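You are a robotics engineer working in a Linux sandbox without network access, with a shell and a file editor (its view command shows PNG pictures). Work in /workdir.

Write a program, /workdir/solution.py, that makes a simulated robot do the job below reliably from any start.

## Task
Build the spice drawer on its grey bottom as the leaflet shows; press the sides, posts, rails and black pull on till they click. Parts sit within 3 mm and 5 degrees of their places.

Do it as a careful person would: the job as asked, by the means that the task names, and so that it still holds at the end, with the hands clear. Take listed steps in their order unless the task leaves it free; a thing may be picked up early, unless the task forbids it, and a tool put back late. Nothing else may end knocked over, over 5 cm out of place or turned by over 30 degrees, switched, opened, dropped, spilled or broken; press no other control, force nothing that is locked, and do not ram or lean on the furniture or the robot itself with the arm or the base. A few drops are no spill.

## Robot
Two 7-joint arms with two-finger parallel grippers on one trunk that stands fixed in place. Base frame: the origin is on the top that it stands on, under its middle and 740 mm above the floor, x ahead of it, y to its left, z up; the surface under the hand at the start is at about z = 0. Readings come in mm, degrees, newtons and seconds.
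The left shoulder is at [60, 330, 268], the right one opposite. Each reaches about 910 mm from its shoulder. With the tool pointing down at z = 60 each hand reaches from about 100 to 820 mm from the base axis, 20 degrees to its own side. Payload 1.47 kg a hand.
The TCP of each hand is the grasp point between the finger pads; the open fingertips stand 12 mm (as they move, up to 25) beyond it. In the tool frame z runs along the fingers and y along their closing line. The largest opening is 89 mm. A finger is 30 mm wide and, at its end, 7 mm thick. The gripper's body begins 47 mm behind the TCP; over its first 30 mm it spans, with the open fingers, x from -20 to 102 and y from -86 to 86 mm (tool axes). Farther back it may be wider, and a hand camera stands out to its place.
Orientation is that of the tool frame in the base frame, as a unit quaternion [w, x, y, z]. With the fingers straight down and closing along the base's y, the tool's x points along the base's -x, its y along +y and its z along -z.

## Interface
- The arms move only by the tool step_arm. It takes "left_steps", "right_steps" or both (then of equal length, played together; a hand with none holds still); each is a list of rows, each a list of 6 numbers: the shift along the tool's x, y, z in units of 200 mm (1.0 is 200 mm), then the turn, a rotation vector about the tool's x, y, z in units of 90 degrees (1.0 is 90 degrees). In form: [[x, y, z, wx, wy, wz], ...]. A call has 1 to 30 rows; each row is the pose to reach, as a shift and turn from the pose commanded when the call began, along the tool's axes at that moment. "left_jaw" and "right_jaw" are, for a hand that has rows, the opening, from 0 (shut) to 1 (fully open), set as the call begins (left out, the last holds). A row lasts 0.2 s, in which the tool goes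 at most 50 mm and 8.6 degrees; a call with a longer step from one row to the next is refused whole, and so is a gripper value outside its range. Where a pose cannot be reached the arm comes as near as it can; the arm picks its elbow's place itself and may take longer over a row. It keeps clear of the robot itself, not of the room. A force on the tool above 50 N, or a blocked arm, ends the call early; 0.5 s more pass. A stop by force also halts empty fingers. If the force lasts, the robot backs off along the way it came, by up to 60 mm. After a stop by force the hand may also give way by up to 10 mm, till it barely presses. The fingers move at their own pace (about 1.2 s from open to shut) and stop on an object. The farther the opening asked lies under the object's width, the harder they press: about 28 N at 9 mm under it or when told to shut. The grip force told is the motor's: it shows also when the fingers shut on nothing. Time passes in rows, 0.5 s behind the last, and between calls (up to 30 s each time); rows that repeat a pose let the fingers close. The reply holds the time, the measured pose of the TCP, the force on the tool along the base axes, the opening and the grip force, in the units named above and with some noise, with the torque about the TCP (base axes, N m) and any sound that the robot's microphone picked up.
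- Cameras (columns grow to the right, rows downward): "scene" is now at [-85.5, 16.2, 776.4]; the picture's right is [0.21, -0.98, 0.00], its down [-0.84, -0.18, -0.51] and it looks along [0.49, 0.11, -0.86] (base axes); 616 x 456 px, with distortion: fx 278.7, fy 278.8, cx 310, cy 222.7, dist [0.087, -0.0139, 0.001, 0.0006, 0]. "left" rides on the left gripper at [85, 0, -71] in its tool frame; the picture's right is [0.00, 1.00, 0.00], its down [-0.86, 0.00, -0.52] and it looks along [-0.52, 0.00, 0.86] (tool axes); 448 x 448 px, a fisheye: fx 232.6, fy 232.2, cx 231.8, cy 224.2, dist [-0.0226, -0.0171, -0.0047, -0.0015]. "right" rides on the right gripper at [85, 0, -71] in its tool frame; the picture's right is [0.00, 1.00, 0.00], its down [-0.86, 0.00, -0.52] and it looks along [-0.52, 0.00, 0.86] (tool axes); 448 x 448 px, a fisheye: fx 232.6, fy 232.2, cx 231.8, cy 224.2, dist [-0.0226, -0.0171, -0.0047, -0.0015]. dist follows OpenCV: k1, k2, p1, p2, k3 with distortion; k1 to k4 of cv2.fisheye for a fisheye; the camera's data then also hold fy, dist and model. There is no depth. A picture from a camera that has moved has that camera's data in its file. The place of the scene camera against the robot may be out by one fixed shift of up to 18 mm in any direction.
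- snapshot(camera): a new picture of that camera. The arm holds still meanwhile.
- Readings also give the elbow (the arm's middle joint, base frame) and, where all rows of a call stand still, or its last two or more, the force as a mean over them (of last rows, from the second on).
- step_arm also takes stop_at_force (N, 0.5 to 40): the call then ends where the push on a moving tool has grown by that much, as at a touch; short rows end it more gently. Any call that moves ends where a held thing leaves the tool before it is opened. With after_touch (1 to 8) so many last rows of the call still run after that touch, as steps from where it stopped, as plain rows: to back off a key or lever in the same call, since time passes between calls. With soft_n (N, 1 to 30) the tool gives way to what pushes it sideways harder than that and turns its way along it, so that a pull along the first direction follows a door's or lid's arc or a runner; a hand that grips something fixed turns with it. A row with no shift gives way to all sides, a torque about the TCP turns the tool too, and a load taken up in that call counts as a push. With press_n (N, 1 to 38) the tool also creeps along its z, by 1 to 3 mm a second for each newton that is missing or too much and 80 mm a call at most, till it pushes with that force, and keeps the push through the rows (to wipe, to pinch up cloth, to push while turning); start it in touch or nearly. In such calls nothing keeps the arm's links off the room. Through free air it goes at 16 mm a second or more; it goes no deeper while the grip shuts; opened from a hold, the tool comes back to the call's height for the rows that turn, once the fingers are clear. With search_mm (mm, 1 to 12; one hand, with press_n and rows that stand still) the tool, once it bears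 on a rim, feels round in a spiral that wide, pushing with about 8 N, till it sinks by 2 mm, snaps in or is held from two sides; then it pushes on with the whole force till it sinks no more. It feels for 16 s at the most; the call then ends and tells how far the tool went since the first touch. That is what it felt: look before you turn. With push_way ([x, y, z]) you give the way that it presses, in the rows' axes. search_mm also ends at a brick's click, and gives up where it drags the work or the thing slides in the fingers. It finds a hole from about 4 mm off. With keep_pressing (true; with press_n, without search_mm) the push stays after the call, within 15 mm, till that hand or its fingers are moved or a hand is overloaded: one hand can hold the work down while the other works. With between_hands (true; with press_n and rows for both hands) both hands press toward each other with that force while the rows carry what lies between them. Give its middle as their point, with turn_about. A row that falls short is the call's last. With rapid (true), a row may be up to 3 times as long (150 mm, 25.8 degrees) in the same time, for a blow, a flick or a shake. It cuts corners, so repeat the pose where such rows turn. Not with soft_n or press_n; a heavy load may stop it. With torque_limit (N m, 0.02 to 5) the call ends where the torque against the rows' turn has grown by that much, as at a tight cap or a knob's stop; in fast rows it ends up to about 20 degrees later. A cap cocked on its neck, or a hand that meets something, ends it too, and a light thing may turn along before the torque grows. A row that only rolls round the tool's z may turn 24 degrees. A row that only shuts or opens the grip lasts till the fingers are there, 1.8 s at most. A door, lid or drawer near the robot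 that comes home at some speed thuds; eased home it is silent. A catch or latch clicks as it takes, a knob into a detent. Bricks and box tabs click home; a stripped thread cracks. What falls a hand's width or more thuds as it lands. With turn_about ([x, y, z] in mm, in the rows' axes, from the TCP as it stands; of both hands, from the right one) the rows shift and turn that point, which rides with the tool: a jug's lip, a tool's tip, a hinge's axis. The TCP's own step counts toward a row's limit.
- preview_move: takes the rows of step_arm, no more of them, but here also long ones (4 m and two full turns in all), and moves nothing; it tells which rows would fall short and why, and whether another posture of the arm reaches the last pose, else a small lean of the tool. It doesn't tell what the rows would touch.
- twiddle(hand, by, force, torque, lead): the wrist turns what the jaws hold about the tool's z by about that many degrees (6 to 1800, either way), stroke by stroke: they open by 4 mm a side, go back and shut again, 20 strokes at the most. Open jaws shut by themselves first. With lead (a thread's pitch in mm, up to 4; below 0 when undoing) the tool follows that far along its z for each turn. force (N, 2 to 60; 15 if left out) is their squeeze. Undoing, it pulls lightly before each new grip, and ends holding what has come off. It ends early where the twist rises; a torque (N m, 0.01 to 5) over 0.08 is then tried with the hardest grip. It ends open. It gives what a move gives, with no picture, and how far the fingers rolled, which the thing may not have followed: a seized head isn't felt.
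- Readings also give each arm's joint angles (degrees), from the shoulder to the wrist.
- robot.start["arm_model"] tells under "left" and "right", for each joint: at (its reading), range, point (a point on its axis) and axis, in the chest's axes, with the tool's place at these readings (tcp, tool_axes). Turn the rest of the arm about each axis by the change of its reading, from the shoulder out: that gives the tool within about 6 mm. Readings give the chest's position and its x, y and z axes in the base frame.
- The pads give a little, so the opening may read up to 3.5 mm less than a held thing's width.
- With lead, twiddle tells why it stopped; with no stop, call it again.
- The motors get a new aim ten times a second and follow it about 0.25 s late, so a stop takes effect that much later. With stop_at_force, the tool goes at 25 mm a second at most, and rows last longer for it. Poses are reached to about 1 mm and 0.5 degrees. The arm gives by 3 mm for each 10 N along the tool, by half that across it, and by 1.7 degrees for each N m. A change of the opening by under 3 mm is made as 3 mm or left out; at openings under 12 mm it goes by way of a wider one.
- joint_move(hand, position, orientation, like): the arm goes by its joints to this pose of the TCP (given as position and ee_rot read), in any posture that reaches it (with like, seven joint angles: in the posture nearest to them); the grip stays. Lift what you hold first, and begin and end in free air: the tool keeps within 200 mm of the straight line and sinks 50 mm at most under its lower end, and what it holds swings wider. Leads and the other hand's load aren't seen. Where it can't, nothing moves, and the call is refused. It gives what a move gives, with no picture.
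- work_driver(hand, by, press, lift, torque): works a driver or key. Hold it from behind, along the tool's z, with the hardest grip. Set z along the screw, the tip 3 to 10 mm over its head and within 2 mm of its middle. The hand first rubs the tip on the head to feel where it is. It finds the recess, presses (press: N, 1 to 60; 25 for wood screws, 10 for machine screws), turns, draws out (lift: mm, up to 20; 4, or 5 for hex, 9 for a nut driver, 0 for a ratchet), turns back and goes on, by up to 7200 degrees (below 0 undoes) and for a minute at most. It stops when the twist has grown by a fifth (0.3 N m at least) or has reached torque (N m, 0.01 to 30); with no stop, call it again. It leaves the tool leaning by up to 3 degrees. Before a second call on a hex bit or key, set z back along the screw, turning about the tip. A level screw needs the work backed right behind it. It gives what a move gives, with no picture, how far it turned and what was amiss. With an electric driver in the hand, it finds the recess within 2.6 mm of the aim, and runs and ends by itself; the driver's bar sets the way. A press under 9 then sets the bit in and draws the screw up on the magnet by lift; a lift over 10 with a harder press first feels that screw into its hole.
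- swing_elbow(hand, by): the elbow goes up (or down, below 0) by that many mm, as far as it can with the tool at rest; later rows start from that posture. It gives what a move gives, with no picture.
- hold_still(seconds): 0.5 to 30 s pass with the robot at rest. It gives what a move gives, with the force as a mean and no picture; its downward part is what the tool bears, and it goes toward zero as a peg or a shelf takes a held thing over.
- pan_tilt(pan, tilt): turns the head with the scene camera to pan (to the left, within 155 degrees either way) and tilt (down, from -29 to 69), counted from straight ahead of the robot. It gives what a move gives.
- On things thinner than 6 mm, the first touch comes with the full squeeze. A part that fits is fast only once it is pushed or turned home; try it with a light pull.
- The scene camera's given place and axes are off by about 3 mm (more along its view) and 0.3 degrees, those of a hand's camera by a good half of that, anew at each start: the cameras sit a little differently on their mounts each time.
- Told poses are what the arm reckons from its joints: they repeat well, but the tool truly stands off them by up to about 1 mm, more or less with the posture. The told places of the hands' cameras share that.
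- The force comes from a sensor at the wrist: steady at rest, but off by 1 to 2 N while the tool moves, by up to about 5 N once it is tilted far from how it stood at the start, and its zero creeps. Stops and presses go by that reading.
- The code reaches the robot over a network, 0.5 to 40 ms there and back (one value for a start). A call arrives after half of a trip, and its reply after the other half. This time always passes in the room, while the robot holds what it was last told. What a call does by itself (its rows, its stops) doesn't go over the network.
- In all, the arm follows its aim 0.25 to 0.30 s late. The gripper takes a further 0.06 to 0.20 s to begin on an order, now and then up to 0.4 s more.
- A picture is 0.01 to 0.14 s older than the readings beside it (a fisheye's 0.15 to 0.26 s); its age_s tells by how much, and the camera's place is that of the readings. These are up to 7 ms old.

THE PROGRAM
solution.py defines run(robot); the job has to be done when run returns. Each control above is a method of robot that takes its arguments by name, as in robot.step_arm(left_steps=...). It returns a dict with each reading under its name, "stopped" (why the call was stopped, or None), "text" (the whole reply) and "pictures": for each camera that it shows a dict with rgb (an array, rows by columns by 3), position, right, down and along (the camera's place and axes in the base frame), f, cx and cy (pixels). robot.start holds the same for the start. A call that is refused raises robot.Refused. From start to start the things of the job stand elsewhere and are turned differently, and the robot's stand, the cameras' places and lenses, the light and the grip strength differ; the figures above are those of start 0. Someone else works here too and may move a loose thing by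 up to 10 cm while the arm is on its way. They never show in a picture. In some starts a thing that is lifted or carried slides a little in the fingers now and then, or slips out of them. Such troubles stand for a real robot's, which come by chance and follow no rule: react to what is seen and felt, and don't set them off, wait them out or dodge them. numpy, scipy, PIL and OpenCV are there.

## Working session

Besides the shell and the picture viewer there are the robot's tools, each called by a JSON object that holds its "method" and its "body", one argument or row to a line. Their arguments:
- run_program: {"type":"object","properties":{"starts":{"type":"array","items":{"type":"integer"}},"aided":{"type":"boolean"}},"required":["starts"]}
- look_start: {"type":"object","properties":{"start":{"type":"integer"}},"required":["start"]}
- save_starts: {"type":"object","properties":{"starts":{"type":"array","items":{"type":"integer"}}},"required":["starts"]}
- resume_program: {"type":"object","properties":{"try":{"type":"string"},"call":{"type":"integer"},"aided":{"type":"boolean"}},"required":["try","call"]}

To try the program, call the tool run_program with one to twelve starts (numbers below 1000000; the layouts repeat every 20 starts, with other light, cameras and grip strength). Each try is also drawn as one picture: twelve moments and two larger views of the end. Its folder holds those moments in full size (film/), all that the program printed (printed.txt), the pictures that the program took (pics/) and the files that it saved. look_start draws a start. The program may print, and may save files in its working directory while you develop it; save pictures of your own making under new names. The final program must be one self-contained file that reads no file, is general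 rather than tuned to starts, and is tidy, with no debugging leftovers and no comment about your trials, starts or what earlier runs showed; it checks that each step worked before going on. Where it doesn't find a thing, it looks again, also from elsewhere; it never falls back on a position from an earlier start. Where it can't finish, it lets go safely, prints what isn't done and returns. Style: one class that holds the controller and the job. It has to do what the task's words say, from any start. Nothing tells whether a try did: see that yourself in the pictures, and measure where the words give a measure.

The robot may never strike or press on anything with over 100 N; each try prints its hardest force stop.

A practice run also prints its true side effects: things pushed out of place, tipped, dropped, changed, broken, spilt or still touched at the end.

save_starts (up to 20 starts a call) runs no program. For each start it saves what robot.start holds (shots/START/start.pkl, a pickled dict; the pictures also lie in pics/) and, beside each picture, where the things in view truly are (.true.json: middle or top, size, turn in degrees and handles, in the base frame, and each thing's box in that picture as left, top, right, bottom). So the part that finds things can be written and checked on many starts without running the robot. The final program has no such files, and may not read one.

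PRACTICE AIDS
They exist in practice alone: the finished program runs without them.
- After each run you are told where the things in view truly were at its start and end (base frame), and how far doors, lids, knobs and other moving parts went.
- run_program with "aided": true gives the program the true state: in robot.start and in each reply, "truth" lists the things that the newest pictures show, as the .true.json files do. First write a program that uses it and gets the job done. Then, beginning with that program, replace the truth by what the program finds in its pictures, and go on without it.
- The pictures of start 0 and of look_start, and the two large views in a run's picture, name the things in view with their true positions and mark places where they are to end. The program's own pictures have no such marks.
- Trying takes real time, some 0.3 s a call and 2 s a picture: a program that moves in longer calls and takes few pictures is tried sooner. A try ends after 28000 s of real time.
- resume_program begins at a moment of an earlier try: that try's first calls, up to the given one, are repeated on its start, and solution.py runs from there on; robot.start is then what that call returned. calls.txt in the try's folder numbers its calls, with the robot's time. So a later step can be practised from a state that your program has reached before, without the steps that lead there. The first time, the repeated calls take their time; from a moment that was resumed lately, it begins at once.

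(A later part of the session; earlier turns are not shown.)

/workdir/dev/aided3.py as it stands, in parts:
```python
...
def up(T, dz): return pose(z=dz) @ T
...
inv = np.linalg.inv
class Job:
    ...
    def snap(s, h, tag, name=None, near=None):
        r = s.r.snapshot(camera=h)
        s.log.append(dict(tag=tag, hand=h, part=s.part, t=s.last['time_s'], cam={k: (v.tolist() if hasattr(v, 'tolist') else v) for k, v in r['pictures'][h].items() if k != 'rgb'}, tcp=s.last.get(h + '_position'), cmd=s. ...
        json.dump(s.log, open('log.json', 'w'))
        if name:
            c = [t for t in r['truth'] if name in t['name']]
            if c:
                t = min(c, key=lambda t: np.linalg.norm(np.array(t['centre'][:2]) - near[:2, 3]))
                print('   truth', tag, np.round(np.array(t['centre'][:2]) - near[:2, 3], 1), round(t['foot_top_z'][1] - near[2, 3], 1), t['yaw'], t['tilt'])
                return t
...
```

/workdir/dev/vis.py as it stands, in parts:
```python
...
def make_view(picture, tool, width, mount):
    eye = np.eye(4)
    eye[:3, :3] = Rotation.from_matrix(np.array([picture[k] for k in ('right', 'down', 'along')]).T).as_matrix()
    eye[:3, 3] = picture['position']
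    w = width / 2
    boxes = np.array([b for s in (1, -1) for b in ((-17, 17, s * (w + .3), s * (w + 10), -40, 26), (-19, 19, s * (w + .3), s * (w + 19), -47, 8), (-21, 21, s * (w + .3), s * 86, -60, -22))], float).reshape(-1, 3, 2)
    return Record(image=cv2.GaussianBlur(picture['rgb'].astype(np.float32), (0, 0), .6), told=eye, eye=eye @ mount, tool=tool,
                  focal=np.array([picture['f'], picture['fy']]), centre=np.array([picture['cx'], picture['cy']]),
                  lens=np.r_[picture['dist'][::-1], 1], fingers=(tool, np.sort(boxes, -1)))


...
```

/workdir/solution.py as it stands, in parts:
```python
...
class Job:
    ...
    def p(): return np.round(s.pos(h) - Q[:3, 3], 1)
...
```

```bash
cd /workdir/dev; cat > sol.py <<'EOF'
"""Builds the spice drawer from its kit, in the leaflet's order.

Parts are found by fitting their outlines to the hand cameras' pictures, and go in by feel.
Lengths are in mm, angles in degrees, forces in N. A part's frame sits in the middle of its top
face with x along it; the drawer's frame is that of its bottom, x to the back and y to the left.
"""
import itertools
import math
from types import SimpleNamespace as Record

import cv2
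import numpy as np
from numpy.linalg import inv, norm
from scipy.optimize import least_squares
from scipy.spatial.transform import Rotation


def pose(x=0.0, y=0.0, z=0.0, roll=0.0, pitch=0.0, yaw=0.0):
    T = np.eye(4)
    T[:3, :3] = Rotation.from_euler('xyz', [roll, pitch, yaw], degrees=True).as_matrix()
    T[:3, 3] = x, y, z
    return T


def figures(T):
    """The six numbers that pose() takes."""
    return np.r_[T[:3, 3], Rotation.from_matrix(T[:3, :3]).as_euler('xyz', degrees=True)]


def moved(T, points):
    return points @ T[:3, :3].T + T[:3, 3]


def raised(T, by):
    return pose(z=by) @ T


def at_height(T, z):
    return raised(T, z - T[2, 3])


def turned(T, yaw):
    """T turned about the vertical through its own origin."""
    return pose(*T[:3, 3], yaw=yaw) @ pose(*-T[:3, 3]) @ T


def levelled(T):
    return pose(*figures(T) * [1, 1, 1, 0, 0, 1])


def line(A, B, step=49.0, turn=8.5):
    """Poses from A to B, at most step and turn apart."""
    spin = Rotation.from_matrix(A[:3, :3].T @ B[:3, :3]).as_rotvec()
    count = max(1, math.ceil(max(norm(B[:3, 3] - A[:3, 3]) / step, np.degrees(norm(spin)) / turn)))
    poses = []
    for share in np.arange(1, count + 1) / count:
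        T = A + (B - A) * share
        T[:3, :3] = A[:3, :3] @ Rotation.from_rotvec(spin * share).as_matrix()
        poses.append(T)
    return poses


def stroke(a, b):
    """An edge, cut into short strokes of seven points each."""
    a, b = np.array(a, float), np.array(b, float)
    length = norm(b - a)
    trim = (b - a) * min(1 / length, 0.25)
    return np.linspace(a + trim, b - trim, 7 * math.ceil(length / 10)).reshape(-1, 7, 3)


def board(x0, x1, y0, y1, z=0.0, grooves=(), depth=0.0, height=0.0):
    """The edges of a board's top face and of the upright grooves (from, to) in its y0 face."""
    cuts = [c for a, b in grooves for c in ((a, y0, z), (a, y0 + depth, z), (b, y0 + depth, z), (b, y0, z))]
    corners = [(x0, y0, z)] + cuts + [(x1, y0, z), (x1, y1, z), (x0, y1, z)]
    uprights = [stroke((x, y0, z), (x, y0, z - height)) for groove in grooves for x in groove if height]
    return [stroke(a, b) for a, b in zip(corners, corners[1:] + corners[:1])] + uprights


def ring(x, y, z, radius):
    angle = np.linspace(0, 2 * np.pi, 56, endpoint=False).reshape(8, 7)
    return [np.stack([x + radius * np.cos(angle), y + radius * np.sin(angle), z + 0 * angle], -1)]


def shape(edges, *boxes, mirror=1):
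    """Edges to look for, and boxes (x0, x1, y0, y1, z0, z1) that hide what lies behind them."""
    flip = np.array([1, mirror, 1])
    return Record(strokes=np.concatenate(edges) * flip, boxes=np.sort(np.reshape(boxes, (-1, 3, 2)) * flip[:, None]))


SLOTS = [(x - 3.3, x + 3.3) for x in (-58.5, 0, 58.5)]
BOTTOM = shape(board(-130, 130, -131, 131) + [r for x in (-90, 60) for y in (-124, 124) for r in ring(x, y, 0, 3.2)],
               (-130, 130, -131, 131, -16, 0))
LEFT_SIDE, RIGHT_SIDE = (
    shape(board(-130, 130, -7, 7, 0, [(-121.2, -112.8), (111.7, 124.3)], 4) + ring(-85, 0, 0, 2.6) + ring(85, 0, 0, 2.6),
          (-130, 130, -7, 7, -56, 0), mirror=m) for m in (1, -1))
BACK = shape(board(-120.5, 120.5, -6, 6, 0, SLOTS, 3, 40), (-120.5, 120.5, -6, 6, -56, 0))
FRONT = shape(board(-145, -60.5, -9, 9) + board(60.5, 145, -9, 9) + [stroke((-60, y, -2.5), (60, y, -2.5)) for y in (-9, 9)]
              + board(-120.5, 120.5, -26.7, -19.1, -39, SLOTS, 3, 40),
              (-145, 145, -9, 9, -103, -2.5), (-145, -60.5, -9, 9, -3, 0), (60.5, 145, -9, 9, -3, 0),
              (-120.5, 120.5, -26.7, -19.1, -95, -39))
OAK = shape([e for a, b in ((-115, -59.4), (-52.6, -3.4), (3.4, 52.6), (59.4, 115)) for e in board(a, b, -3, 3)],
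            (-115, 115, -3, 3, -45, 0))
WALNUT = shape(board(-116.5, 116.5, -3, 3), (-116.5, 116.5, -3, 3, -45, 0))
POST = shape(ring(0, 0, 0, 2.25) + ring(0, 0, -7, 5) + [stroke((0, y, -8), (0, y, -32)) for y in (-5, 5)],
             (-3.5, 3.5, -3.5, 3.5, -32, -7))
RAIL = shape(board(-105, 105, -6, 6), (-105, 105, -6, 6, -13, 0))
PULL = shape(board(-60, 60, -19, 19), (-60, 60, -19, 19, -14.5, 0))

BOTTOM_TOP = 31.0
DOWN = pose(roll=180)
SIGN = {'left': 1, 'right': -1}
OTHER = {'left': 'right', 'right': 'left'}
SHOULDER = {hand: np.array([60, 330 * sign]) for hand, sign in SIGN.items()}
FULL_OPENING = 89.0
FINGERTIPS = 24.5
TRAVEL_HEIGHT = 185.0
SEARCH = [(along, across * reach) for reach, alongs in ((1.1, (0, 0.8, -0.8)), (1.7, (0.4, -0.4, 1.5, -1.5)))
          for along, way in zip(alongs, (1, -1, 1, -1)) for across in (way, -way)]


def leaflet():
    """The parts in the order in which they go in.

    rack and seat are a part's places in the kit and in the drawer, both in the drawer's frame; grasp is
    the TCP's x and z on it; gates are the heights over its seat at which it has to find its way into
    something; guides are the parts that it goes into; clicks are the x at which it is pressed on.
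    """
    parts = []

    def add(name, form, hand, rack, seat, width, grasp, gates, guides, clicks=()):
        parts.append(Record(name=name, shape=form, hand=hand, rack=pose(*rack), seat=seat, width=width, grasp=grasp,
                            gates=gates, guides=guides, clicks=clicks, place=None, done=False))

    add('left side', LEFT_SIDE, 'left', (-18, 190, 52), pose(0, 124, 56), 14, (0, 0), [9.5], ('bottom',), [0])
    add('right side', RIGHT_SIDE, 'right', (-18, -190, 52), pose(0, -124, 56), 14, (0, 0), [9.5], ('bottom',), [0])
    add('back', BACK, 'right', (-18, -352, 40), pose(118, 0, 56, yaw=-90), 12, (0, 0), [56], ('side',))
    add('front', FRONT, 'left', (-18, 438, 91), pose(-139.9, 0, 95, yaw=90), 18, (0, -2), [56], ('side',))
    for n in range(3):
        add(f'oak divider {n + 1}', OAK, 'left', (-18, 232 + 40 * n, 29), pose(-0.4, 58.5 * (n - 1), 45),
            6, (0, 3), [56], ('back', 'front'))
    for n in range(3):
        add(f'walnut divider {n + 1}', WALNUT, 'right', (-18, -232 - 40 * n, 29), pose(55.6 - 56 * n, 0, 45, yaw=-90),
            6, (29, 3), [56, 22.5], ('oak', 'side'))
    for n, (hand, x, y) in enumerate((('right', 32, -405), ('right', 87, -405), ('left', 72, 365), ('left', 117, 365))):
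        add(f'post {n + 1}', POST, hand, (x, y, 28), pose(170 * (n % 2) - 85, 124 * SIGN[hand], 88),
            10, (0, 0), [8], (f'{hand} side',), [0])
    for hand, y in (('left', 363), ('right', -452)):
        add(f'{hand} rail', RAIL, hand, (-68, y, 9), pose(0, 124 * SIGN[hand], 94),
            12, (0, 10), [7], (f'{hand} side',), [0, -70, 70])
    add('pull', PULL, 'right', (-88, -403, 8.3), pose(-146.9, 0, 95, yaw=-90), 38, (0, 9), [12], ('front',), [0])
    return parts


def project(view, points, eye=None):
    eye = view.eye if eye is None else eye
    q = (points - eye[:3, 3]) @ eye[:3, :3]
    radius = np.hypot(q[..., 0], q[..., 1]) + 1e-9
    angle = np.arctan2(radius, q[..., 2])
    bent = angle * np.polyval(view.lens, np.minimum(angle, 1.2) ** 2)
    return q[..., :2] * (bent / radius)[..., None] * view.focal + view.centre


def in_sight(view, points, solids):
    """Which points lie in the picture with neither the gripper nor one of the solids before them."""
    uv = project(view, points)
    size = view.image.shape[0]
    free = (norm(uv - view.centre, axis=-1) < 0.482 * size) & (uv[..., 1] < 0.78 * size) & (uv[..., 0] < size - 5)
    for T, boxes in solids + [view.fingers]:
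        start = moved(inv(T), points)[..., None, :]
        way = moved(inv(T), view.eye[:3, 3]) - start + 1e-9
        a, b = (boxes[..., 0] + 0.05 - start) / way, (boxes[..., 1] - 0.05 - start) / way
        enter, leave = np.minimum(a, b).max(-1), np.maximum(a, b).min(-1)
        free &= ~((enter < leave) & (leave > 0) & (enter < 1)).any(-1)
    return free


def colours(view, uv):
    flat = uv.reshape(-1, uv.shape[-2], 2).astype(np.float32)
    return cv2.remap(view.image, flat, None, cv2.INTER_CUBIC).reshape(*uv.shape[:-1], 3)


def sureness(slope, colour):
    """How surely a change of colour per pixel is an edge, from 0 to 1."""
    return slope ** 2 / (slope ** 2 + (2.5 + 0.025 * colour.mean(-1)) ** 2)


def edges_near(view, strokes, reach):
    """For each stroke: its pixel and normal, and the offsets and weights of the edges along that normal."""
    uv = project(view, strokes)
    along = np.gradient(uv, axis=1)
    normal = along[..., ::-1] * [1, -1] / (norm(along, axis=-1, keepdims=True) + 1e-9)
    steps = np.arange(-2 * reach - 2, 2 * reach + 3) / 2
    profile = colours(view, uv[:, :, None] + normal[:, :, None] * steps[:, None]).mean(1)
    slope = norm(profile[:, 2:] - profile[:, :-2], axis=-1)
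    a, b, c = slope[:, :-2], slope[:, 1:-1], slope[:, 2:]
    peak = (b > a) & (b >= c)
    offset = steps[2:-2] + np.where(peak, (c - a) / (4 * (2 * b - a - c) + 1e-9), 0)
    return uv[:, 3], normal[:, 3], offset, peak * sureness(b, profile[:, 2:-2])


def fit(view, strokes, T, span, slack, solids):
    """The pose near T that lays the strokes on the picture's edges, and the share of them that are there.

    For each of the six figures of a pose, span is how far to search and slack how far it is apt to be off.
    """
    slack = np.array(slack) + 1e-9
    strokes = strokes[in_sight(view, moved(T, strokes[:, ::3]), solids).all(1)]
    if len(strokes) < 5:
        return Record(pose=T, score=0.0)

    def rates(q, normal):
        uv = [project(view, moved(T @ pose(*q + d), strokes[:, 3])) for d in np.eye(7, 6) / 10]
        return 10 * ((uv[:6] - uv[6]) * normal).sum(-1).T

    q = np.zeros(6)
    if any(span):
        J = rates(q, edges_near(view, moved(T, strokes), 1)[1])
        reach = int(min(45, np.abs(J * span).sum(1).max() + 3))
        offset, weight = edges_near(view, moved(T, strokes), reach)[2:]
        bins = np.arange(-2 * reach, 2 * reach + 1) / 2
        counts = np.minimum(np.ceil(np.percentile(np.abs(J), 97, axis=0) * span), 18).astype(int)
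        grid = np.array(list(itertools.product(*[np.linspace(-s, s, 2 * n + 1) if n else [0] for s, n in zip(span, counts)])))
        total = -0.5 * ((grid / slack) ** 2).sum(1)
        for j, o, w in zip(J, offset, weight):
            total += np.interp(grid @ j, bins, (w * np.exp(-(bins[:, None] - o) ** 2 / 1.6)).max(1), 0, 0)
        q = grid[total.argmax()]
    for width in (1.2, 0.8, 0.6, 0.5):
        uv, normal, offset, weight = edges_near(view, moved(T @ pose(*q), strokes), 3)
        best = np.arange(len(uv)), (weight * np.exp(-offset ** 2 / 3)).argmax(1)
        offset, weight = offset[best], weight[best]
        J, step = rates(q, normal) * slack, np.zeros(6)
        for _ in range(4):
            trust = weight / (1 + ((offset - J @ step) / width) ** 2) ** 2 / 0.5 ** 2
            step = np.linalg.solve((J.T * trust) @ J + np.eye(6), (J.T * trust) @ offset - q / slack)
        q = q + step * slack
    hits = weight * np.exp(-(offset - J @ step) ** 2 / 1.5)
    return Record(pose=T @ pose(*q), score=hits.mean(), hits=hits, strokes=strokes, trust=trust, normal=normal,
                  seen=uv + normal * offset[:, None])


def sweep(view, form, T, reach, yaws, cell):
    """Level poses within reach of T at which the picture shows something like the form's top, best first."""
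    strokes = form.strokes[np.abs(form.strokes[..., 2]).max(1) < 3]
    inner = int(reach / cell)
    outer = inner + int(norm(strokes, axis=-1).max() / cell) + 2
    x, y = np.mgrid[-outer:outer + 1, -outer:outer + 1] * cell
    plane = np.stack([x, y, 0 * x], -1) + T[:3, 3]
    flat = cv2.GaussianBlur(colours(view, project(view, plane)), (0, 0), 0.8)
    free = in_sight(view, plane, [])
    dx, dy = np.gradient(flat, axis=(0, 1))
    maps = [free * sureness(0.6 * norm(dx * math.sin(a) - dy * math.cos(a), axis=-1), flat) for a in np.arange(12) * np.pi / 12]
    found = []
    for yaw in yaws:
        turn = turned(T, yaw)[:3, :3]
        total = 0
        for points in strokes @ turn.T:
            way = points[-1] - points[0]
            i, j = np.rint(points[3, :2] / cell).astype(int) + outer - inner
            total = total + maps[round(math.atan2(way[1], way[0]) * 12 / np.pi) % 12][i:i + 2 * inner + 1, j:j + 2 * inner + 1]
        for i, j in np.argwhere((total == cv2.dilate(total, np.ones((5, 5)))) & (total > 0.8 * total.max())):
            found.append((total[i, j], pose((i - inner) * cell, (j - inner) * cell) @ turned(T, yaw)))
    return [T for _, T in sorted(found, key=lambda item: -item[0])[:8]]


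class DrawerBuilder:
    """Drives the two arms and builds the drawer. A step that cannot be done raises RuntimeError."""

    def __init__(self, robot):
        self.robot = robot
        self.reply = robot.start
        self.aim = {}
        self.mount = {hand: np.eye(4) for hand in SIGN}
        self.sightings = {hand: [] for hand in SIGN}
        self.parts = leaflet()
        self.drawer = None
        self.held = None
        self.rest = np.zeros(6)
        self.clicks = 0
        self.sprung = 0

    # Moving

    def measured(self, hand):
        T = pose(*self.reply[f'{hand}_position'])
        T[:3, :3] = Rotation.from_quat(np.roll(self.reply[f'{hand}_ee_rot'], -1)).as_matrix()
        return T

    def tool(self, hand):
        """The tool's pose: where it is read to be, turned as it was told."""
        return pose(*self.measured(hand)[:3, 3] - self.aim[hand][:3, 3]) @ self.aim[hand]

    def load(self, hand):
        """Force and torque on the tool, less what they were at rest."""
        force = self.reply.get(f'{hand}_mean force', self.reply[f'{hand}_force'])
        return np.r_[force, self.reply[f'{hand}_torque']] - self.rest

    def tare(self, hand):
        self.rest = self.rest + self.load(hand)

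    def take(self, reply):
        """Keeps a reply and its sounds: a joint that springs open pops, and snaps again as it closes."""
        self.reply = reply
        sounds = str(reply.get('heard', ''))
        self.sprung += sounds.count('pop') - sounds.count('snap')
        self.clicks += max(0, -self.sprung)
        self.sprung = max(0, self.sprung)

    def play(self, paths, jaws=None, **options):
        """Takes each hand along its poses; tells whether the way was gone to its end."""
        length = max(map(len, paths.values()))
        for start in range(0, length, 30):
            call = {f'{hand}_jaw': min(1.0, opening / FULL_OPENING) for hand, opening in (jaws or {}).items()}
            for hand, path in paths.items():
                poses = (path + path[-1:] * length)[start:min(start + 30, length)]
                steps = [inv(self.aim[hand]) @ T for T in poses]
                call[f'{hand}_steps'] = [np.r_[T[:3, 3] / 200, Rotation.from_matrix(T[:3, :3]).as_rotvec(degrees=True) / 90].tolist()
                                         for T in steps]
                self.aim[hand] = poses[-1]
            self.take(self.robot.step_arm(**call, **options))
            if self.reply['stopped']:
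                self.aim.update({hand: self.measured(hand) for hand in paths})
                return False
        return 'out of reach' not in self.reply['text']

    def route(self, hand, *goals, step=49.0, turn=8.5, hold=0):
        ends = (self.aim[hand],) + goals
        return [T for A, B in zip(ends, goals) for T in line(A, B, step, turn)] + [ends[-1]] * hold

    def go(self, hand, *goals, step=49.0, turn=8.5, hold=0, **options):
        return self.play({hand: self.route(hand, *goals, step=step, turn=turn, hold=hold)}, **options)

    def set_jaw(self, hand, opening):
        self.go(hand, hold=1, jaws={hand: opening})

    def unwind(self, hand, T):
        """Brings the arm to T in its plain posture, elbow up."""
        way = T[:2, 3] - SHOULDER[hand]
        azimuth = math.degrees(math.atan2(-SIGN[hand] * way[1], way[0]))
        roll = azimuth + SIGN[hand] * math.degrees(math.atan2(T[1, 0], T[0, 0]))
        self.take(self.robot.joint_move(hand=hand, position=T[:3, 3].tolist(), like=[azimuth, -25, 0, 140, 0, 65, roll],
                                        orientation=np.roll(Rotation.from_matrix(T[:3, :3]).as_quat(), 1).tolist()))
        self.aim[hand] = self.measured(hand) if self.reply['stopped'] else T

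    def parking(self, hand):
        middle = 0 if self.drawer is None else self.drawer[1, 3]
        return pose(340, SIGN[hand] * max(420, SIGN[hand] * middle + 380), 280) @ DOWN

    def way_home(self, hand):
        return self.route(hand, at_height(self.aim[hand], max(TRAVEL_HEIGHT, self.aim[hand][2, 3])), self.parking(hand))

    def travel(self, hand, T, opening=None, height=TRAVEL_HEIGHT, lift=()):
        """Goes up to height, over and down to T, while the other hand gets out of the way."""
        other = OTHER[hand]
        if abs(self.aim[other][1, 3] - T[1, 3]) < 250 or self.aim[other][2, 3] < 100:
            self.play({other: self.way_home(other)})
        over = at_height(T, max(height, T[2, 3]))
        paths = {hand: self.route(hand, *lift, at_height(self.aim[hand], max(height, self.aim[hand][2, 3])), over, T, hold=2)}
        if norm(self.aim[other][:3, 3] - self.parking(other)[:3, 3]) > 30:
            paths[other] = self.way_home(other)
        if self.play(paths, None if opening is None else {hand: opening}):
            return
        self.aim[hand] = self.measured(hand) if self.reply['stopped'] else self.aim[hand]
        self.unwind(hand, raised(over, 50))
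        if not self.go(hand, T, hold=2):
            raise RuntimeError(f'the {hand} hand cannot get to its place')

    # Seeing

    def look(self, hand):
        picture = self.robot.snapshot(camera=hand)['pictures'][hand]
        eye = pose(*picture['position'])
        eye[:3, :3] = Rotation.from_matrix(np.transpose([picture[k] for k in ('right', 'down', 'along')])).as_matrix()
        pad = self.reply[f'{hand}_width'] / 2
        fingers = [(-x, x, side * (pad + 0.3), side * y, z0, z1) for side in (1, -1)
                   for x, y, z0, z1 in ((17, pad + 10, -40, 26), (19, pad + 19, -47, 8), (21, 86, -60, -22))]
        return Record(image=cv2.GaussianBlur(np.float32(picture['rgb']), (0, 0), 0.6), told=eye, eye=eye @ self.mount[hand],
                      focal=np.array([picture['f'], picture['fy']]), centre=np.array([picture['cx'], picture['cy']]),
                      lens=np.r_[picture['dist'][::-1], 1], tool=self.tool(hand),
                      fingers=(self.tool(hand), np.sort(np.reshape(fingers, (-1, 3, 2)))))

    def solids(self, view, but=None):
        """Where the parts are, as far as they can hide something."""
        places = [(part, view.tool @ inv(part.grip) if part is self.held else self.drawer @ part.seat if part.done else part.place)
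                  for part in self.parts if part is not but]
        return [(T, part.shape.boxes) for part, T in places]

    def find_bottom(self):
        for hand, x, y in (('left', 330, 100), ('right', 330, -130), ('left', 330, 330), ('left', 440, 60), ('right', 330, -360)):
            self.travel(hand, pose(x, y, 270) @ DOWN, FULL_OPENING)
            view = self.look(hand)
            fits = [fit(view, BOTTOM.strokes, T, (5, 5, 0, 0, 0, 2), (8, 8, 4, 0.3, 0.3, 3), [])
                    for T in sweep(view, BOTTOM, pose(x + 20, y, BOTTOM_TOP), 240, range(-30, 31, 3), 3.0)]
            best = max(fits, key=lambda f: f.score)
            if best.score > 0.7 and len(best.strokes) > 0.6 * len(BOTTOM.strokes):
                self.drawer = at_height(levelled(best.pose), BOTTOM_TOP)
                return
        raise RuntimeError('the grey bottom is not to be seen')

    def calibrate(self, hand):
        """Finds how the camera sits on the hand, by looking at the bottom from two heights and both ways round."""
        self.travel(hand, self.drawer @ pose(z=200) @ DOWN, FULL_OPENING)
        views = [self.look(hand)]
        for yaw in (-90, 90):
            low = self.drawer @ pose(z=120) @ DOWN
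            self.go(hand, low, turned(low, yaw), turn=23, hold=2)
            views.append(self.look(hand))
        self.go(hand, low, turn=23)
        for reach in (7, 0):
            fits = [fit(view, BOTTOM.strokes, self.drawer, (reach, reach, reach / 2, 0, 0, 0), (5, 5, 4, 0.3, 0.3, 1), []) for view in views]
            self.sightings[hand] = [(view, f, self.drawer, False) for view, f in zip(views, fits) if f.score > 0.5]
            if len(self.sightings[hand]) < len(views):
                raise RuntimeError(f'the {hand} camera does not make out the bottom')
            self.drawer = self.drawer @ self.solve_mount(hand)

    def solve_mount(self, hand):
        """Sets the camera's mount to what explains its sightings best; returns the bottom's shift that goes with it."""
        def misses(x):
            errors = [x[:6] * [0.3, 0.3, 0.3, 8, 8, 8], x[9:]]
            for view, f, T, in_hand in self.sightings[hand]:
                T = T @ (pose(x[9], 0, x[10]) if in_hand else pose(x[6], x[7], yaw=x[8]))
                uv = project(view, moved(T, f.strokes[:, 3]), view.told @ pose(*x[:6]))
                errors.append(((uv - f.seen) * f.normal).sum(1) * np.sqrt(f.trust))
            return np.concatenate(errors)

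        x = least_squares(misses, np.zeros(11), loss='soft_l1').x
        self.mount[hand] = pose(*x[:6])
        for view, *_ in self.sightings[hand]:
            view.eye = view.told @ self.mount[hand]
        return pose(x[6], x[7], yaw=x[8])

    def built(self, names=('',)):
        """The edges of the bottom and of the parts that are in, as far as their names match."""
        pieces = [('bottom', BOTTOM.strokes)] + [(p.name, moved(p.seat, p.shape.strokes)) for p in self.parts if p.done]
        return np.concatenate([strokes for name, strokes in pieces if any(n in name for n in names)])

    def see_drawer(self, view, part):
        """Measures the drawer anew, and most closely the parts that the given one goes into."""
        solids = self.solids(view)
        whole = fit(view, self.built(), self.drawer, (3, 3, 0, 0, 0, 0.6), (2, 2, 0.6, 0.05, 0.05, 0.4), solids)
        if whole.score < 0.5:
            return None
        self.drawer = at_height(levelled(whole.pose), BOTTOM_TOP)
        close = fit(view, self.built(part.guides), whole.pose, [0] * 6, (0.4, 0.4, 0.1, 0, 0, 0.08), solids)
        return levelled((close if close.score > 0.5 else whole).pose @ part.seat)

    def see_held(self, view, part, reach):
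        return fit(view, part.shape.strokes, view.tool @ inv(part.grip), (reach, 1.5, 0, 0, 0, 0),
                   (1.5, 0.7, 0.3, 0, 0.1, 0.2), self.solids(view))

    def locate(self, part):
        """Looks for a part where it should be, then from other sides and all around."""
        for x, y, z, yaw in ((0, 0, 70, 8), (-25, 0, 95, -12), (20, 0, 140, 15)):
            over = turned(pose(x, y, z) @ part.place @ part.grip, yaw)
            self.travel(part.hand, over, part.width + (16 if z < 100 else FULL_OPENING))
            view = self.look(part.hand)
            spin = 0 if part.shape is POST else 1
            guesses = [part.place] if z < 100 else sweep(view, part.shape, part.place, 110, range(-30 * spin, 31 * spin + 1, 2), 1.5)
            best = max((fit(view, part.shape.strokes, T, (5, 3, 0, 0, 0, spin), (3, 2, 0.5, 0, 0, spin),
                            self.solids(view, part) + [(T, part.shape.boxes)]) for T in guesses), key=lambda f: f.score)
            if best.score > 0.6:
                part.place = levelled(best.pose)
                return
        raise RuntimeError(f'the {part.name} is not to be found')

    # Handling

    def choose_grip(self, part):
        """The tool's pose on the part: upright, or leaning where the arm would else be folded too tightly."""
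        def room(T):
            return norm((T[:3, 3] - 247 * T[:3, 2])[:2] - SHOULDER[part.hand])

        grips = [pose(part.grasp[0], 0, part.grasp[1] + 0.26 * abs(lean), pitch=lean) @ DOWN for lean in (0, 8, -8, 15, -15)]
        return max(grips, key=lambda G: min(228, room(part.place @ G), room(self.drawer @ part.seat @ G)))

    def pick(self, part):
        hand = part.hand
        part.grip = self.choose_grip(part)
        self.locate(part)
        T = part.place @ part.grip
        self.go(hand, raised(T, 27), jaws={hand: part.width + 16})
        if not self.go(hand, T, step=5, stop_at_force=8):
            self.go(hand, raised(T, 40))
            return False
        self.set_jaw(hand, 0)
        if abs(self.reply[f'{hand}_width'] - part.width) > 2.5:
            self.set_jaw(hand, part.width + 16)
            self.go(hand, raised(T, 40))
            return False
        slip = figures(inv(part.place) @ pose(*self.tool(hand)[:3, 3] - T[:3, 3]) @ part.place)
        part.grip = pose(slip[0], 0, slip[2]) @ part.grip
        self.held = part
        return True

    def holding(self, part):
        return abs(self.reply[f'{part.hand}_width'] - part.width) < 2.5

    def present(self, part):
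        """Carries the part over its seat and looks; returns the tool's pose with the part seated."""
        hand = part.hand
        self.go(hand, raised(self.aim[hand], 16), step=8)
        before = self.see_held(self.look(hand), part, 2)
        before.grip = inv(before.pose) @ self.tool(hand)
        depth = -part.shape.boxes[:, 2].min() + 10
        tops = [(self.drawer @ p.seat)[2, 3] for p in self.parts if p.done]
        height = max(tops + [BOTTOM_TOP + 56]) + 5 + depth + part.grip[2, 3]
        aside = 20 if part.seat[1, 3] < -100 or part.shape is FRONT else -20
        for shift, rise, yaw in ((aside, 16, 6), (-aside / 2, 45, -8), (aside, 80, 12)):
            T = turned(raised(self.drawer @ part.seat @ pose(y=shift) @ part.grip, part.gates[0] + rise), yaw)
            self.travel(hand, T, height=height)
            height = 0
            if not self.holding(part):
                return None
            view = self.look(hand)
            now = self.see_held(view, part, 2)
            if len(self.sightings[hand]) == 3 and now.score > 0.6:
                self.sightings[hand].append((view, now, view.tool @ inv(part.grip), True))
                self.solve_mount(hand)
            seat = self.see_drawer(view, part)
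            if seat is not None:
                return seat @ part.grip
        raise RuntimeError('the drawer is not to be made out')

    def feel_through(self, part, seated, gate):
        """Lowers the part in small steps past a gate and feels around where it bears.

        Returns the seated pose as corrected by what was felt, or None if the way in was not found.
        """
        hand = part.hand
        frame = (seated @ inv(part.grip))[:3, :3]
        search = iter(SEARCH)
        shift, height, free_steps, first_touch = np.zeros(3), gate + 1.6, 0, None
        blocked = False
        while free_steps < 2 or height > gate - 3.4:
            if blocked:
                first_touch = height if first_touch is None else first_touch
                spot = next(search, None)
                if spot is None or first_touch - height > 3:
                    return None
                shift, free_steps = frame @ np.r_[spot, 0], 0
            else:
                height, free_steps = height - 1.3, free_steps + 1
            self.go(hand, pose(*shift) @ raised(seated, height), step=1.4 if blocked else 5)
            load = self.load(hand)
            blocked = load[2] + 8 * abs(load[3:] @ frame[:, 1]) > 2.2 and load[2] > 0.6
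            if blocked:
                free_steps = 0
            elif norm(load[:2]) > 1.2:
                shift[:2] += 0.22 * load[:2]
        return pose(*shift) @ seated

    def insert(self, part, seated):
        """Brings the part down to just over its seat; returns the seated pose, or None if it does not go."""
        hand = part.hand
        self.go(hand, raised(seated, part.gates[0] + 12), raised(seated, part.gates[0] + 5), hold=2)
        self.tare(hand)
        for gate, below in zip(part.gates, part.gates[1:] + [0]):
            seated = self.feel_through(part, seated, gate)
            for _ in range(3):
                if seated is None or gate < 13 or self.go(hand, raised(seated, below + 2.5), step=5, stop_at_force=6):
                    break
                seated = self.feel_through(part, seated, self.tool(hand)[2, 3] - seated[2, 3] + 1)
            else:
                return None
            if seated is None:
                return None
        return seated

    def press(self, hand, T, limit, clicks=math.inf):
        """Presses down at T, harder and harder, till the force is at limit, the clicks are heard or the grip slips.

        The arm gives outward as it presses, so it is aimed inward by as much. It ends pressing lightly.
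        """
        inward = SHOULDER[hand] - T[:2, 3]
        inward *= 0.19 / norm(inward)
        trim, force, depth = np.zeros(2), 0.0, -0.5
        while force < limit - 1 and self.clicks < clicks:
            more = min(6.0, limit - force)
            depth += more / 1.9
            if not self.go(hand, pose(*inward * (force + more) + trim, -depth) @ T, step=1.7):
                break
            load = self.load(hand)
            if depth > 6 and load[2] < force + 0.2 * more - 0.5 or depth > limit / 1.6 + 6:
                break
            trim, force = trim + 0.08 * load[:2], max(load[2], 0.0)
        height = self.tool(hand)[2, 3]
        self.go(hand, pose(*inward * 4 + trim / 2) @ at_height(T, height - 2), step=4)
        return height - T[2, 3]

    def push_home(self, part, seat):
        """Presses a part on with the shut fingertips, which take more force than the grip does."""
        hand, wanted = part.hand, self.clicks + 1
        lean = pose(*-part.grip[:3, 3]) @ part.grip
        tips = pose(z=FINGERTIPS + 15 * abs(lean[2, 0])) @ lean
        self.go(hand, raised(self.aim[hand], 32))
        self.set_jaw(hand, 0)
        for x in part.clicks:
            T = seat @ pose(x, 7 if part.shape is PULL else 0) @ tips
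            self.go(hand, raised(T, 10), raised(T, 4), hold=2)
            self.tare(hand)
            self.press(hand, T, 45, wanted)
            self.go(hand, raised(T, 10))
            if self.clicks >= wanted:
                return True
        return False

    def check(self, part):
        """Looks whether the part sits where it belongs."""
        for rise, yaw in ((75, 8), (110, -10)):
            self.go(part.hand, raised(self.aim[part.hand], 30),
                    turned(raised(self.drawer @ part.seat @ part.grip, rise), yaw), hold=2)
            view = self.look(part.hand)
            seat = self.see_drawer(view, part)
            if seat is not None:
                f = fit(view, part.shape.strokes, seat, (2, 2, 0, 0, 0, 0), (1.5, 1.5, 1, 0, 0.5, 0.4), self.solids(view))
                if f.score > 0.5 and norm(f.pose[:3, 3] - seat[:3, 3]) < 3:
                    return True
        return False

    def put_back(self):
        """Sets the held part down where it was taken from and lets go."""
        part, hand = self.held, self.held.hand
        T = part.place @ part.grip
        self.go(hand, at_height(self.aim[hand], (self.drawer @ part.seat @ part.grip)[2, 3] + part.gates[0] + 15), step=10)
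        self.travel(hand, raised(T, 25), height=TRAVEL_HEIGHT + 15)
        self.go(hand, raised(T, -1), step=3, stop_at_force=5)
        self.set_jaw(hand, part.width + 16)
        self.held = None
        self.go(hand, raised(self.aim[hand], 40))

    def fit_part(self, part):
        hand = part.hand
        for _ in range(4):
            if not self.pick(part):
                continue
            seated = self.present(part)
            if seated is None:
                self.held = None
                continue
            for _ in range(2):
                clicks = self.clicks + 1
                found = self.insert(part, seated)
                if found is not None:
                    break
                self.go(hand, at_height(self.aim[hand], seated[2, 3] + part.gates[0] + 12), step=8)
            if found is None:
                self.put_back()
                continue
            self.press(hand, found, *((25, clicks) if part.clicks else (5,)))
            self.set_jaw(hand, part.width + 14)
            self.held = None
            if part.clicks and self.clicks < clicks and not self.push_home(part, found @ inv(part.grip)):
                raise RuntimeError(f'the {part.name} does not click')
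            part.done = True
            if not self.check(part):
                part.done = False
                raise RuntimeError(f'the {part.name} does not sit right')
            print(f'{part.name}: in')
            return
        raise RuntimeError(f'the {part.name} does not go in')

    def build(self):
        for hand in SIGN:
            self.unwind(hand, self.parking(hand))
        self.find_bottom()
        for hand in ('right', 'left'):
            self.calibrate(hand)
        for part in self.parts:
            part.place = self.drawer @ part.rack
        for part in self.parts:
            self.fit_part(part)

    def run(self):
        try:
            self.build()
        except (RuntimeError, self.robot.Refused) as trouble:
            print(f'Stopped: {trouble}.')
            if self.held:
                self.put_back()
        self.play({hand: self.way_home(hand) for hand in self.aim})
        missing = [part.name for part in self.parts if not part.done]
        print('Not done: ' + ', '.join(missing) if missing else 'The drawer is built.')


def run(robot):
    DrawerBuilder(robot).run()
EOF
cat > rec.py <<'EOF'


# ---- development only
import pickle, sys, time
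np.set_printoptions(precision=2, suppress=True, linewidth=170)
_LOG = open('dev.txt', 'w')
def say(*a): print(*a, file=_LOG, flush=True)
class Rec:
    def __init__(s, r): s.r = r; s.start = r.start; s.Refused = r.Refused; s.f = open('rec.pkl', 'wb'); pickle.dump(r.start, s.f); s.n = 0
    def __getattr__(s, name):
        def call(**kw):
            out = getattr(s.r, name)(**kw); s.n += 1
            pickle.dump((name, kw, out), s.f); s.f.flush()
            if out.get('heard'): say('      heard', out['heard'], out.get('time_s'))
            if out.get('stopped'): say('      STOP', out['stopped'])
            if 'out of reach' in out.get('text', ''): say('      SHORT', [l for l in out['text'].split('\n') if 'out of reach' in l])
            return out
        return call
_fit = fit
def fit(view, strokes, T, span, slack, solids):
    f = _fit(view, strokes, T, span, slack, solids)
    who = sys._getframe(1).f_code.co_name
    if who not in ('<listcomp>',): say('   fit', who, figures(inv(T) @ f.pose), '%.2f' % f.score, len(getattr(f, 'hits', ())))
    return f
class Dev(DrawerBuilder):
    def go(s, hand, *a, **k):
        ok = super().go(hand, *a, **k)
        fr = sys._getframe(1); who = fr.f_code.co_name; l = fr.f_locals
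        err = s.tool(hand)[:3, 3] - s.aim[hand][:3, 3]
        if who == 'feel_through': say('     #%d feel h %.1f' % (s.robot.n, l['height'] - l['gate']), l['shift'][:2], 'err', err, s.load(hand), 'B' if l['blocked'] else '')
        if who in ('press', 'insert'): say('     #%d' % s.robot.n, who, 'z %.1f' % (s.tool(hand)[2, 3] - (l['T'] if who == 'press' else l['seated'])[2, 3]), 'err', err, s.load(hand))
        return ok
    def fit_part(s, part):
        say(part.name, s.reply['time_s'], '#%d' % s.robot.n); super().fit_part(part)
        if STOP_AFTER == part.name: raise RuntimeError('dev stop')
    def solve_mount(s, hand):
        r = super().solve_mount(hand); say('   mount', hand, figures(s.mount[hand]), figures(s.drawer @ r)); return r
    def present(s, part):
        r = super().present(part); say('   joints', np.round(s.reply[part.hand + '_joint angles'])); return r
STOP_AFTER = None
def run(robot):
    Dev(Rec(robot)).run()
EOF
cat > t4.py <<'EOF'
from sol import *
import pickle,time
np.set_printoptions(precision=2,suppress=True,linewidth=170)
import json,glob
for i in range(20):
    S=pickle.load(open(f'/workdir/shots/{i}/start.pkl','rb'))
    b=DrawerBuilder(Record(start=S,snapshot=lambda camera:S)); b.aim['left']=b.measured('left')
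    v=b.look('left'); t=time.time()
    x,y=S['left_position'][:2]
    fits=[fit(v,BOTTOM.strokes,T,(5,5,0,0,0,2),(8,8,4,.3,.3,3),[]) for T in sweep(v,BOTTOM,pose(x-60,y,31),240,range(-30,31,3),3.0)]
    best=max(fits,key=lambda f:f.score)
    print(i,figures(best.pose),np.array([f.score for f in fits]),len(best.strokes),round(time.time()-t,1))
EOF
python3 t4.py
```

```text
0 [372.64 117.11  30.86  -0.08   0.19  -0.21] [0.97 0.97 0.97 0.71 0.46 0.42 0.52 0.43] 138 0.3
1 [374.26 118.93  29.05   0.18   0.03   0.34] [0.9  0.9  0.89 0.51 0.35 0.37 0.33 0.32] 128 0.3
2 [321.62 167.26  32.34   0.     0.04  -0.19] [0.95 0.64 0.74 0.65 0.65 0.6  0.73 0.57] 94 0.3
3 [370.82 117.85  33.83   0.04   0.14  -0.08] [0.85 0.85 0.86 0.47 0.47 0.44 0.43 0.47] 138 0.3
4 [375.59  21.93  30.41   0.2   -0.17   0.11] [0.97 0.97 0.97 0.53 0.44 0.38 0.39 0.41] 136 0.3
5 [372.23 117.86  32.77   0.04   0.13  -0.13] [0.95 0.95 0.95 0.66 0.65 0.52 0.53 0.4 ] 138 0.3
6 [367.65 115.67  33.62  -0.02  -0.    -0.15] [0.98 0.98 0.62 0.97 0.51 0.41 0.33 0.48] 105 0.3
7 [372.06 118.23  31.68  -0.04   0.03  -0.25] [0.98 0.71 0.98 0.73 0.71 0.46 0.44 0.46] 104 0.3
8 [320.76 170.55  31.2    0.15   0.13   0.15] [0.95 0.95 0.95 0.68 0.68 0.59 0.46 0.43] 138 0.3
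9 [322.81 169.45  31.72   0.11   0.16  -0.03] [0.96 0.69 0.96 0.96 0.69 0.68 0.56 0.59] 138 0.3
10 [372.93 118.91  31.23  -0.03  -0.09  -0.06] [0.96 0.5  0.5  0.64 0.42 0.69 0.41 0.96] 105 0.3
11 [372.88  66.37  31.18   0.01  -0.03  -0.06] [0.96 0.96 0.96 0.75 0.72 0.46 0.48 0.41] 138 0.3
12 [319.12 218.89  34.22   0.18   0.21  -0.13] [0.96 0.96 0.96 0.57 0.66 0.49 0.5  0.51] 138 0.3
13 [322.88  20.29  30.13  -0.08  -0.01  -0.06] [0.99 0.71 0.62 0.76 0.73 0.67 0.41 0.44] 80 0.3
14 [322.18 168.17  31.73   0.02  -0.06  -0.26] [0.92 0.49 0.49 0.92 0.44 0.73 0.4  0.36] 91 0.3
15 [322.78 169.52  29.96  -0.09  -0.1   -0.14] [0.97 0.97 0.97 0.52 0.55 0.57 0.58 0.52] 138 0.3
16 [372.26 115.68  32.8    0.     0.03  -0.13] [0.95 0.95 0.95 0.57 0.49 0.47 0.41 0.44] 138 0.3
17 [321.26  69.93  32.78  -0.07  -0.04   0.08] [0.98 0.59 0.59 0.49 0.71 0.98 0.42 0.98] 102 0.3
18 [370.87  69.2   32.65  -0.05   0.01  -0.14] [0.96 0.69 0.56 0.5  0.42 0.78 0.69 0.96] 80 0.3
19 [372.28  18.77  28.55   0.16   0.07  -0.14] [0.95 0.95 0.95 0.56 0.57 0.45 0.39 0.4 ] 136 0.3
```

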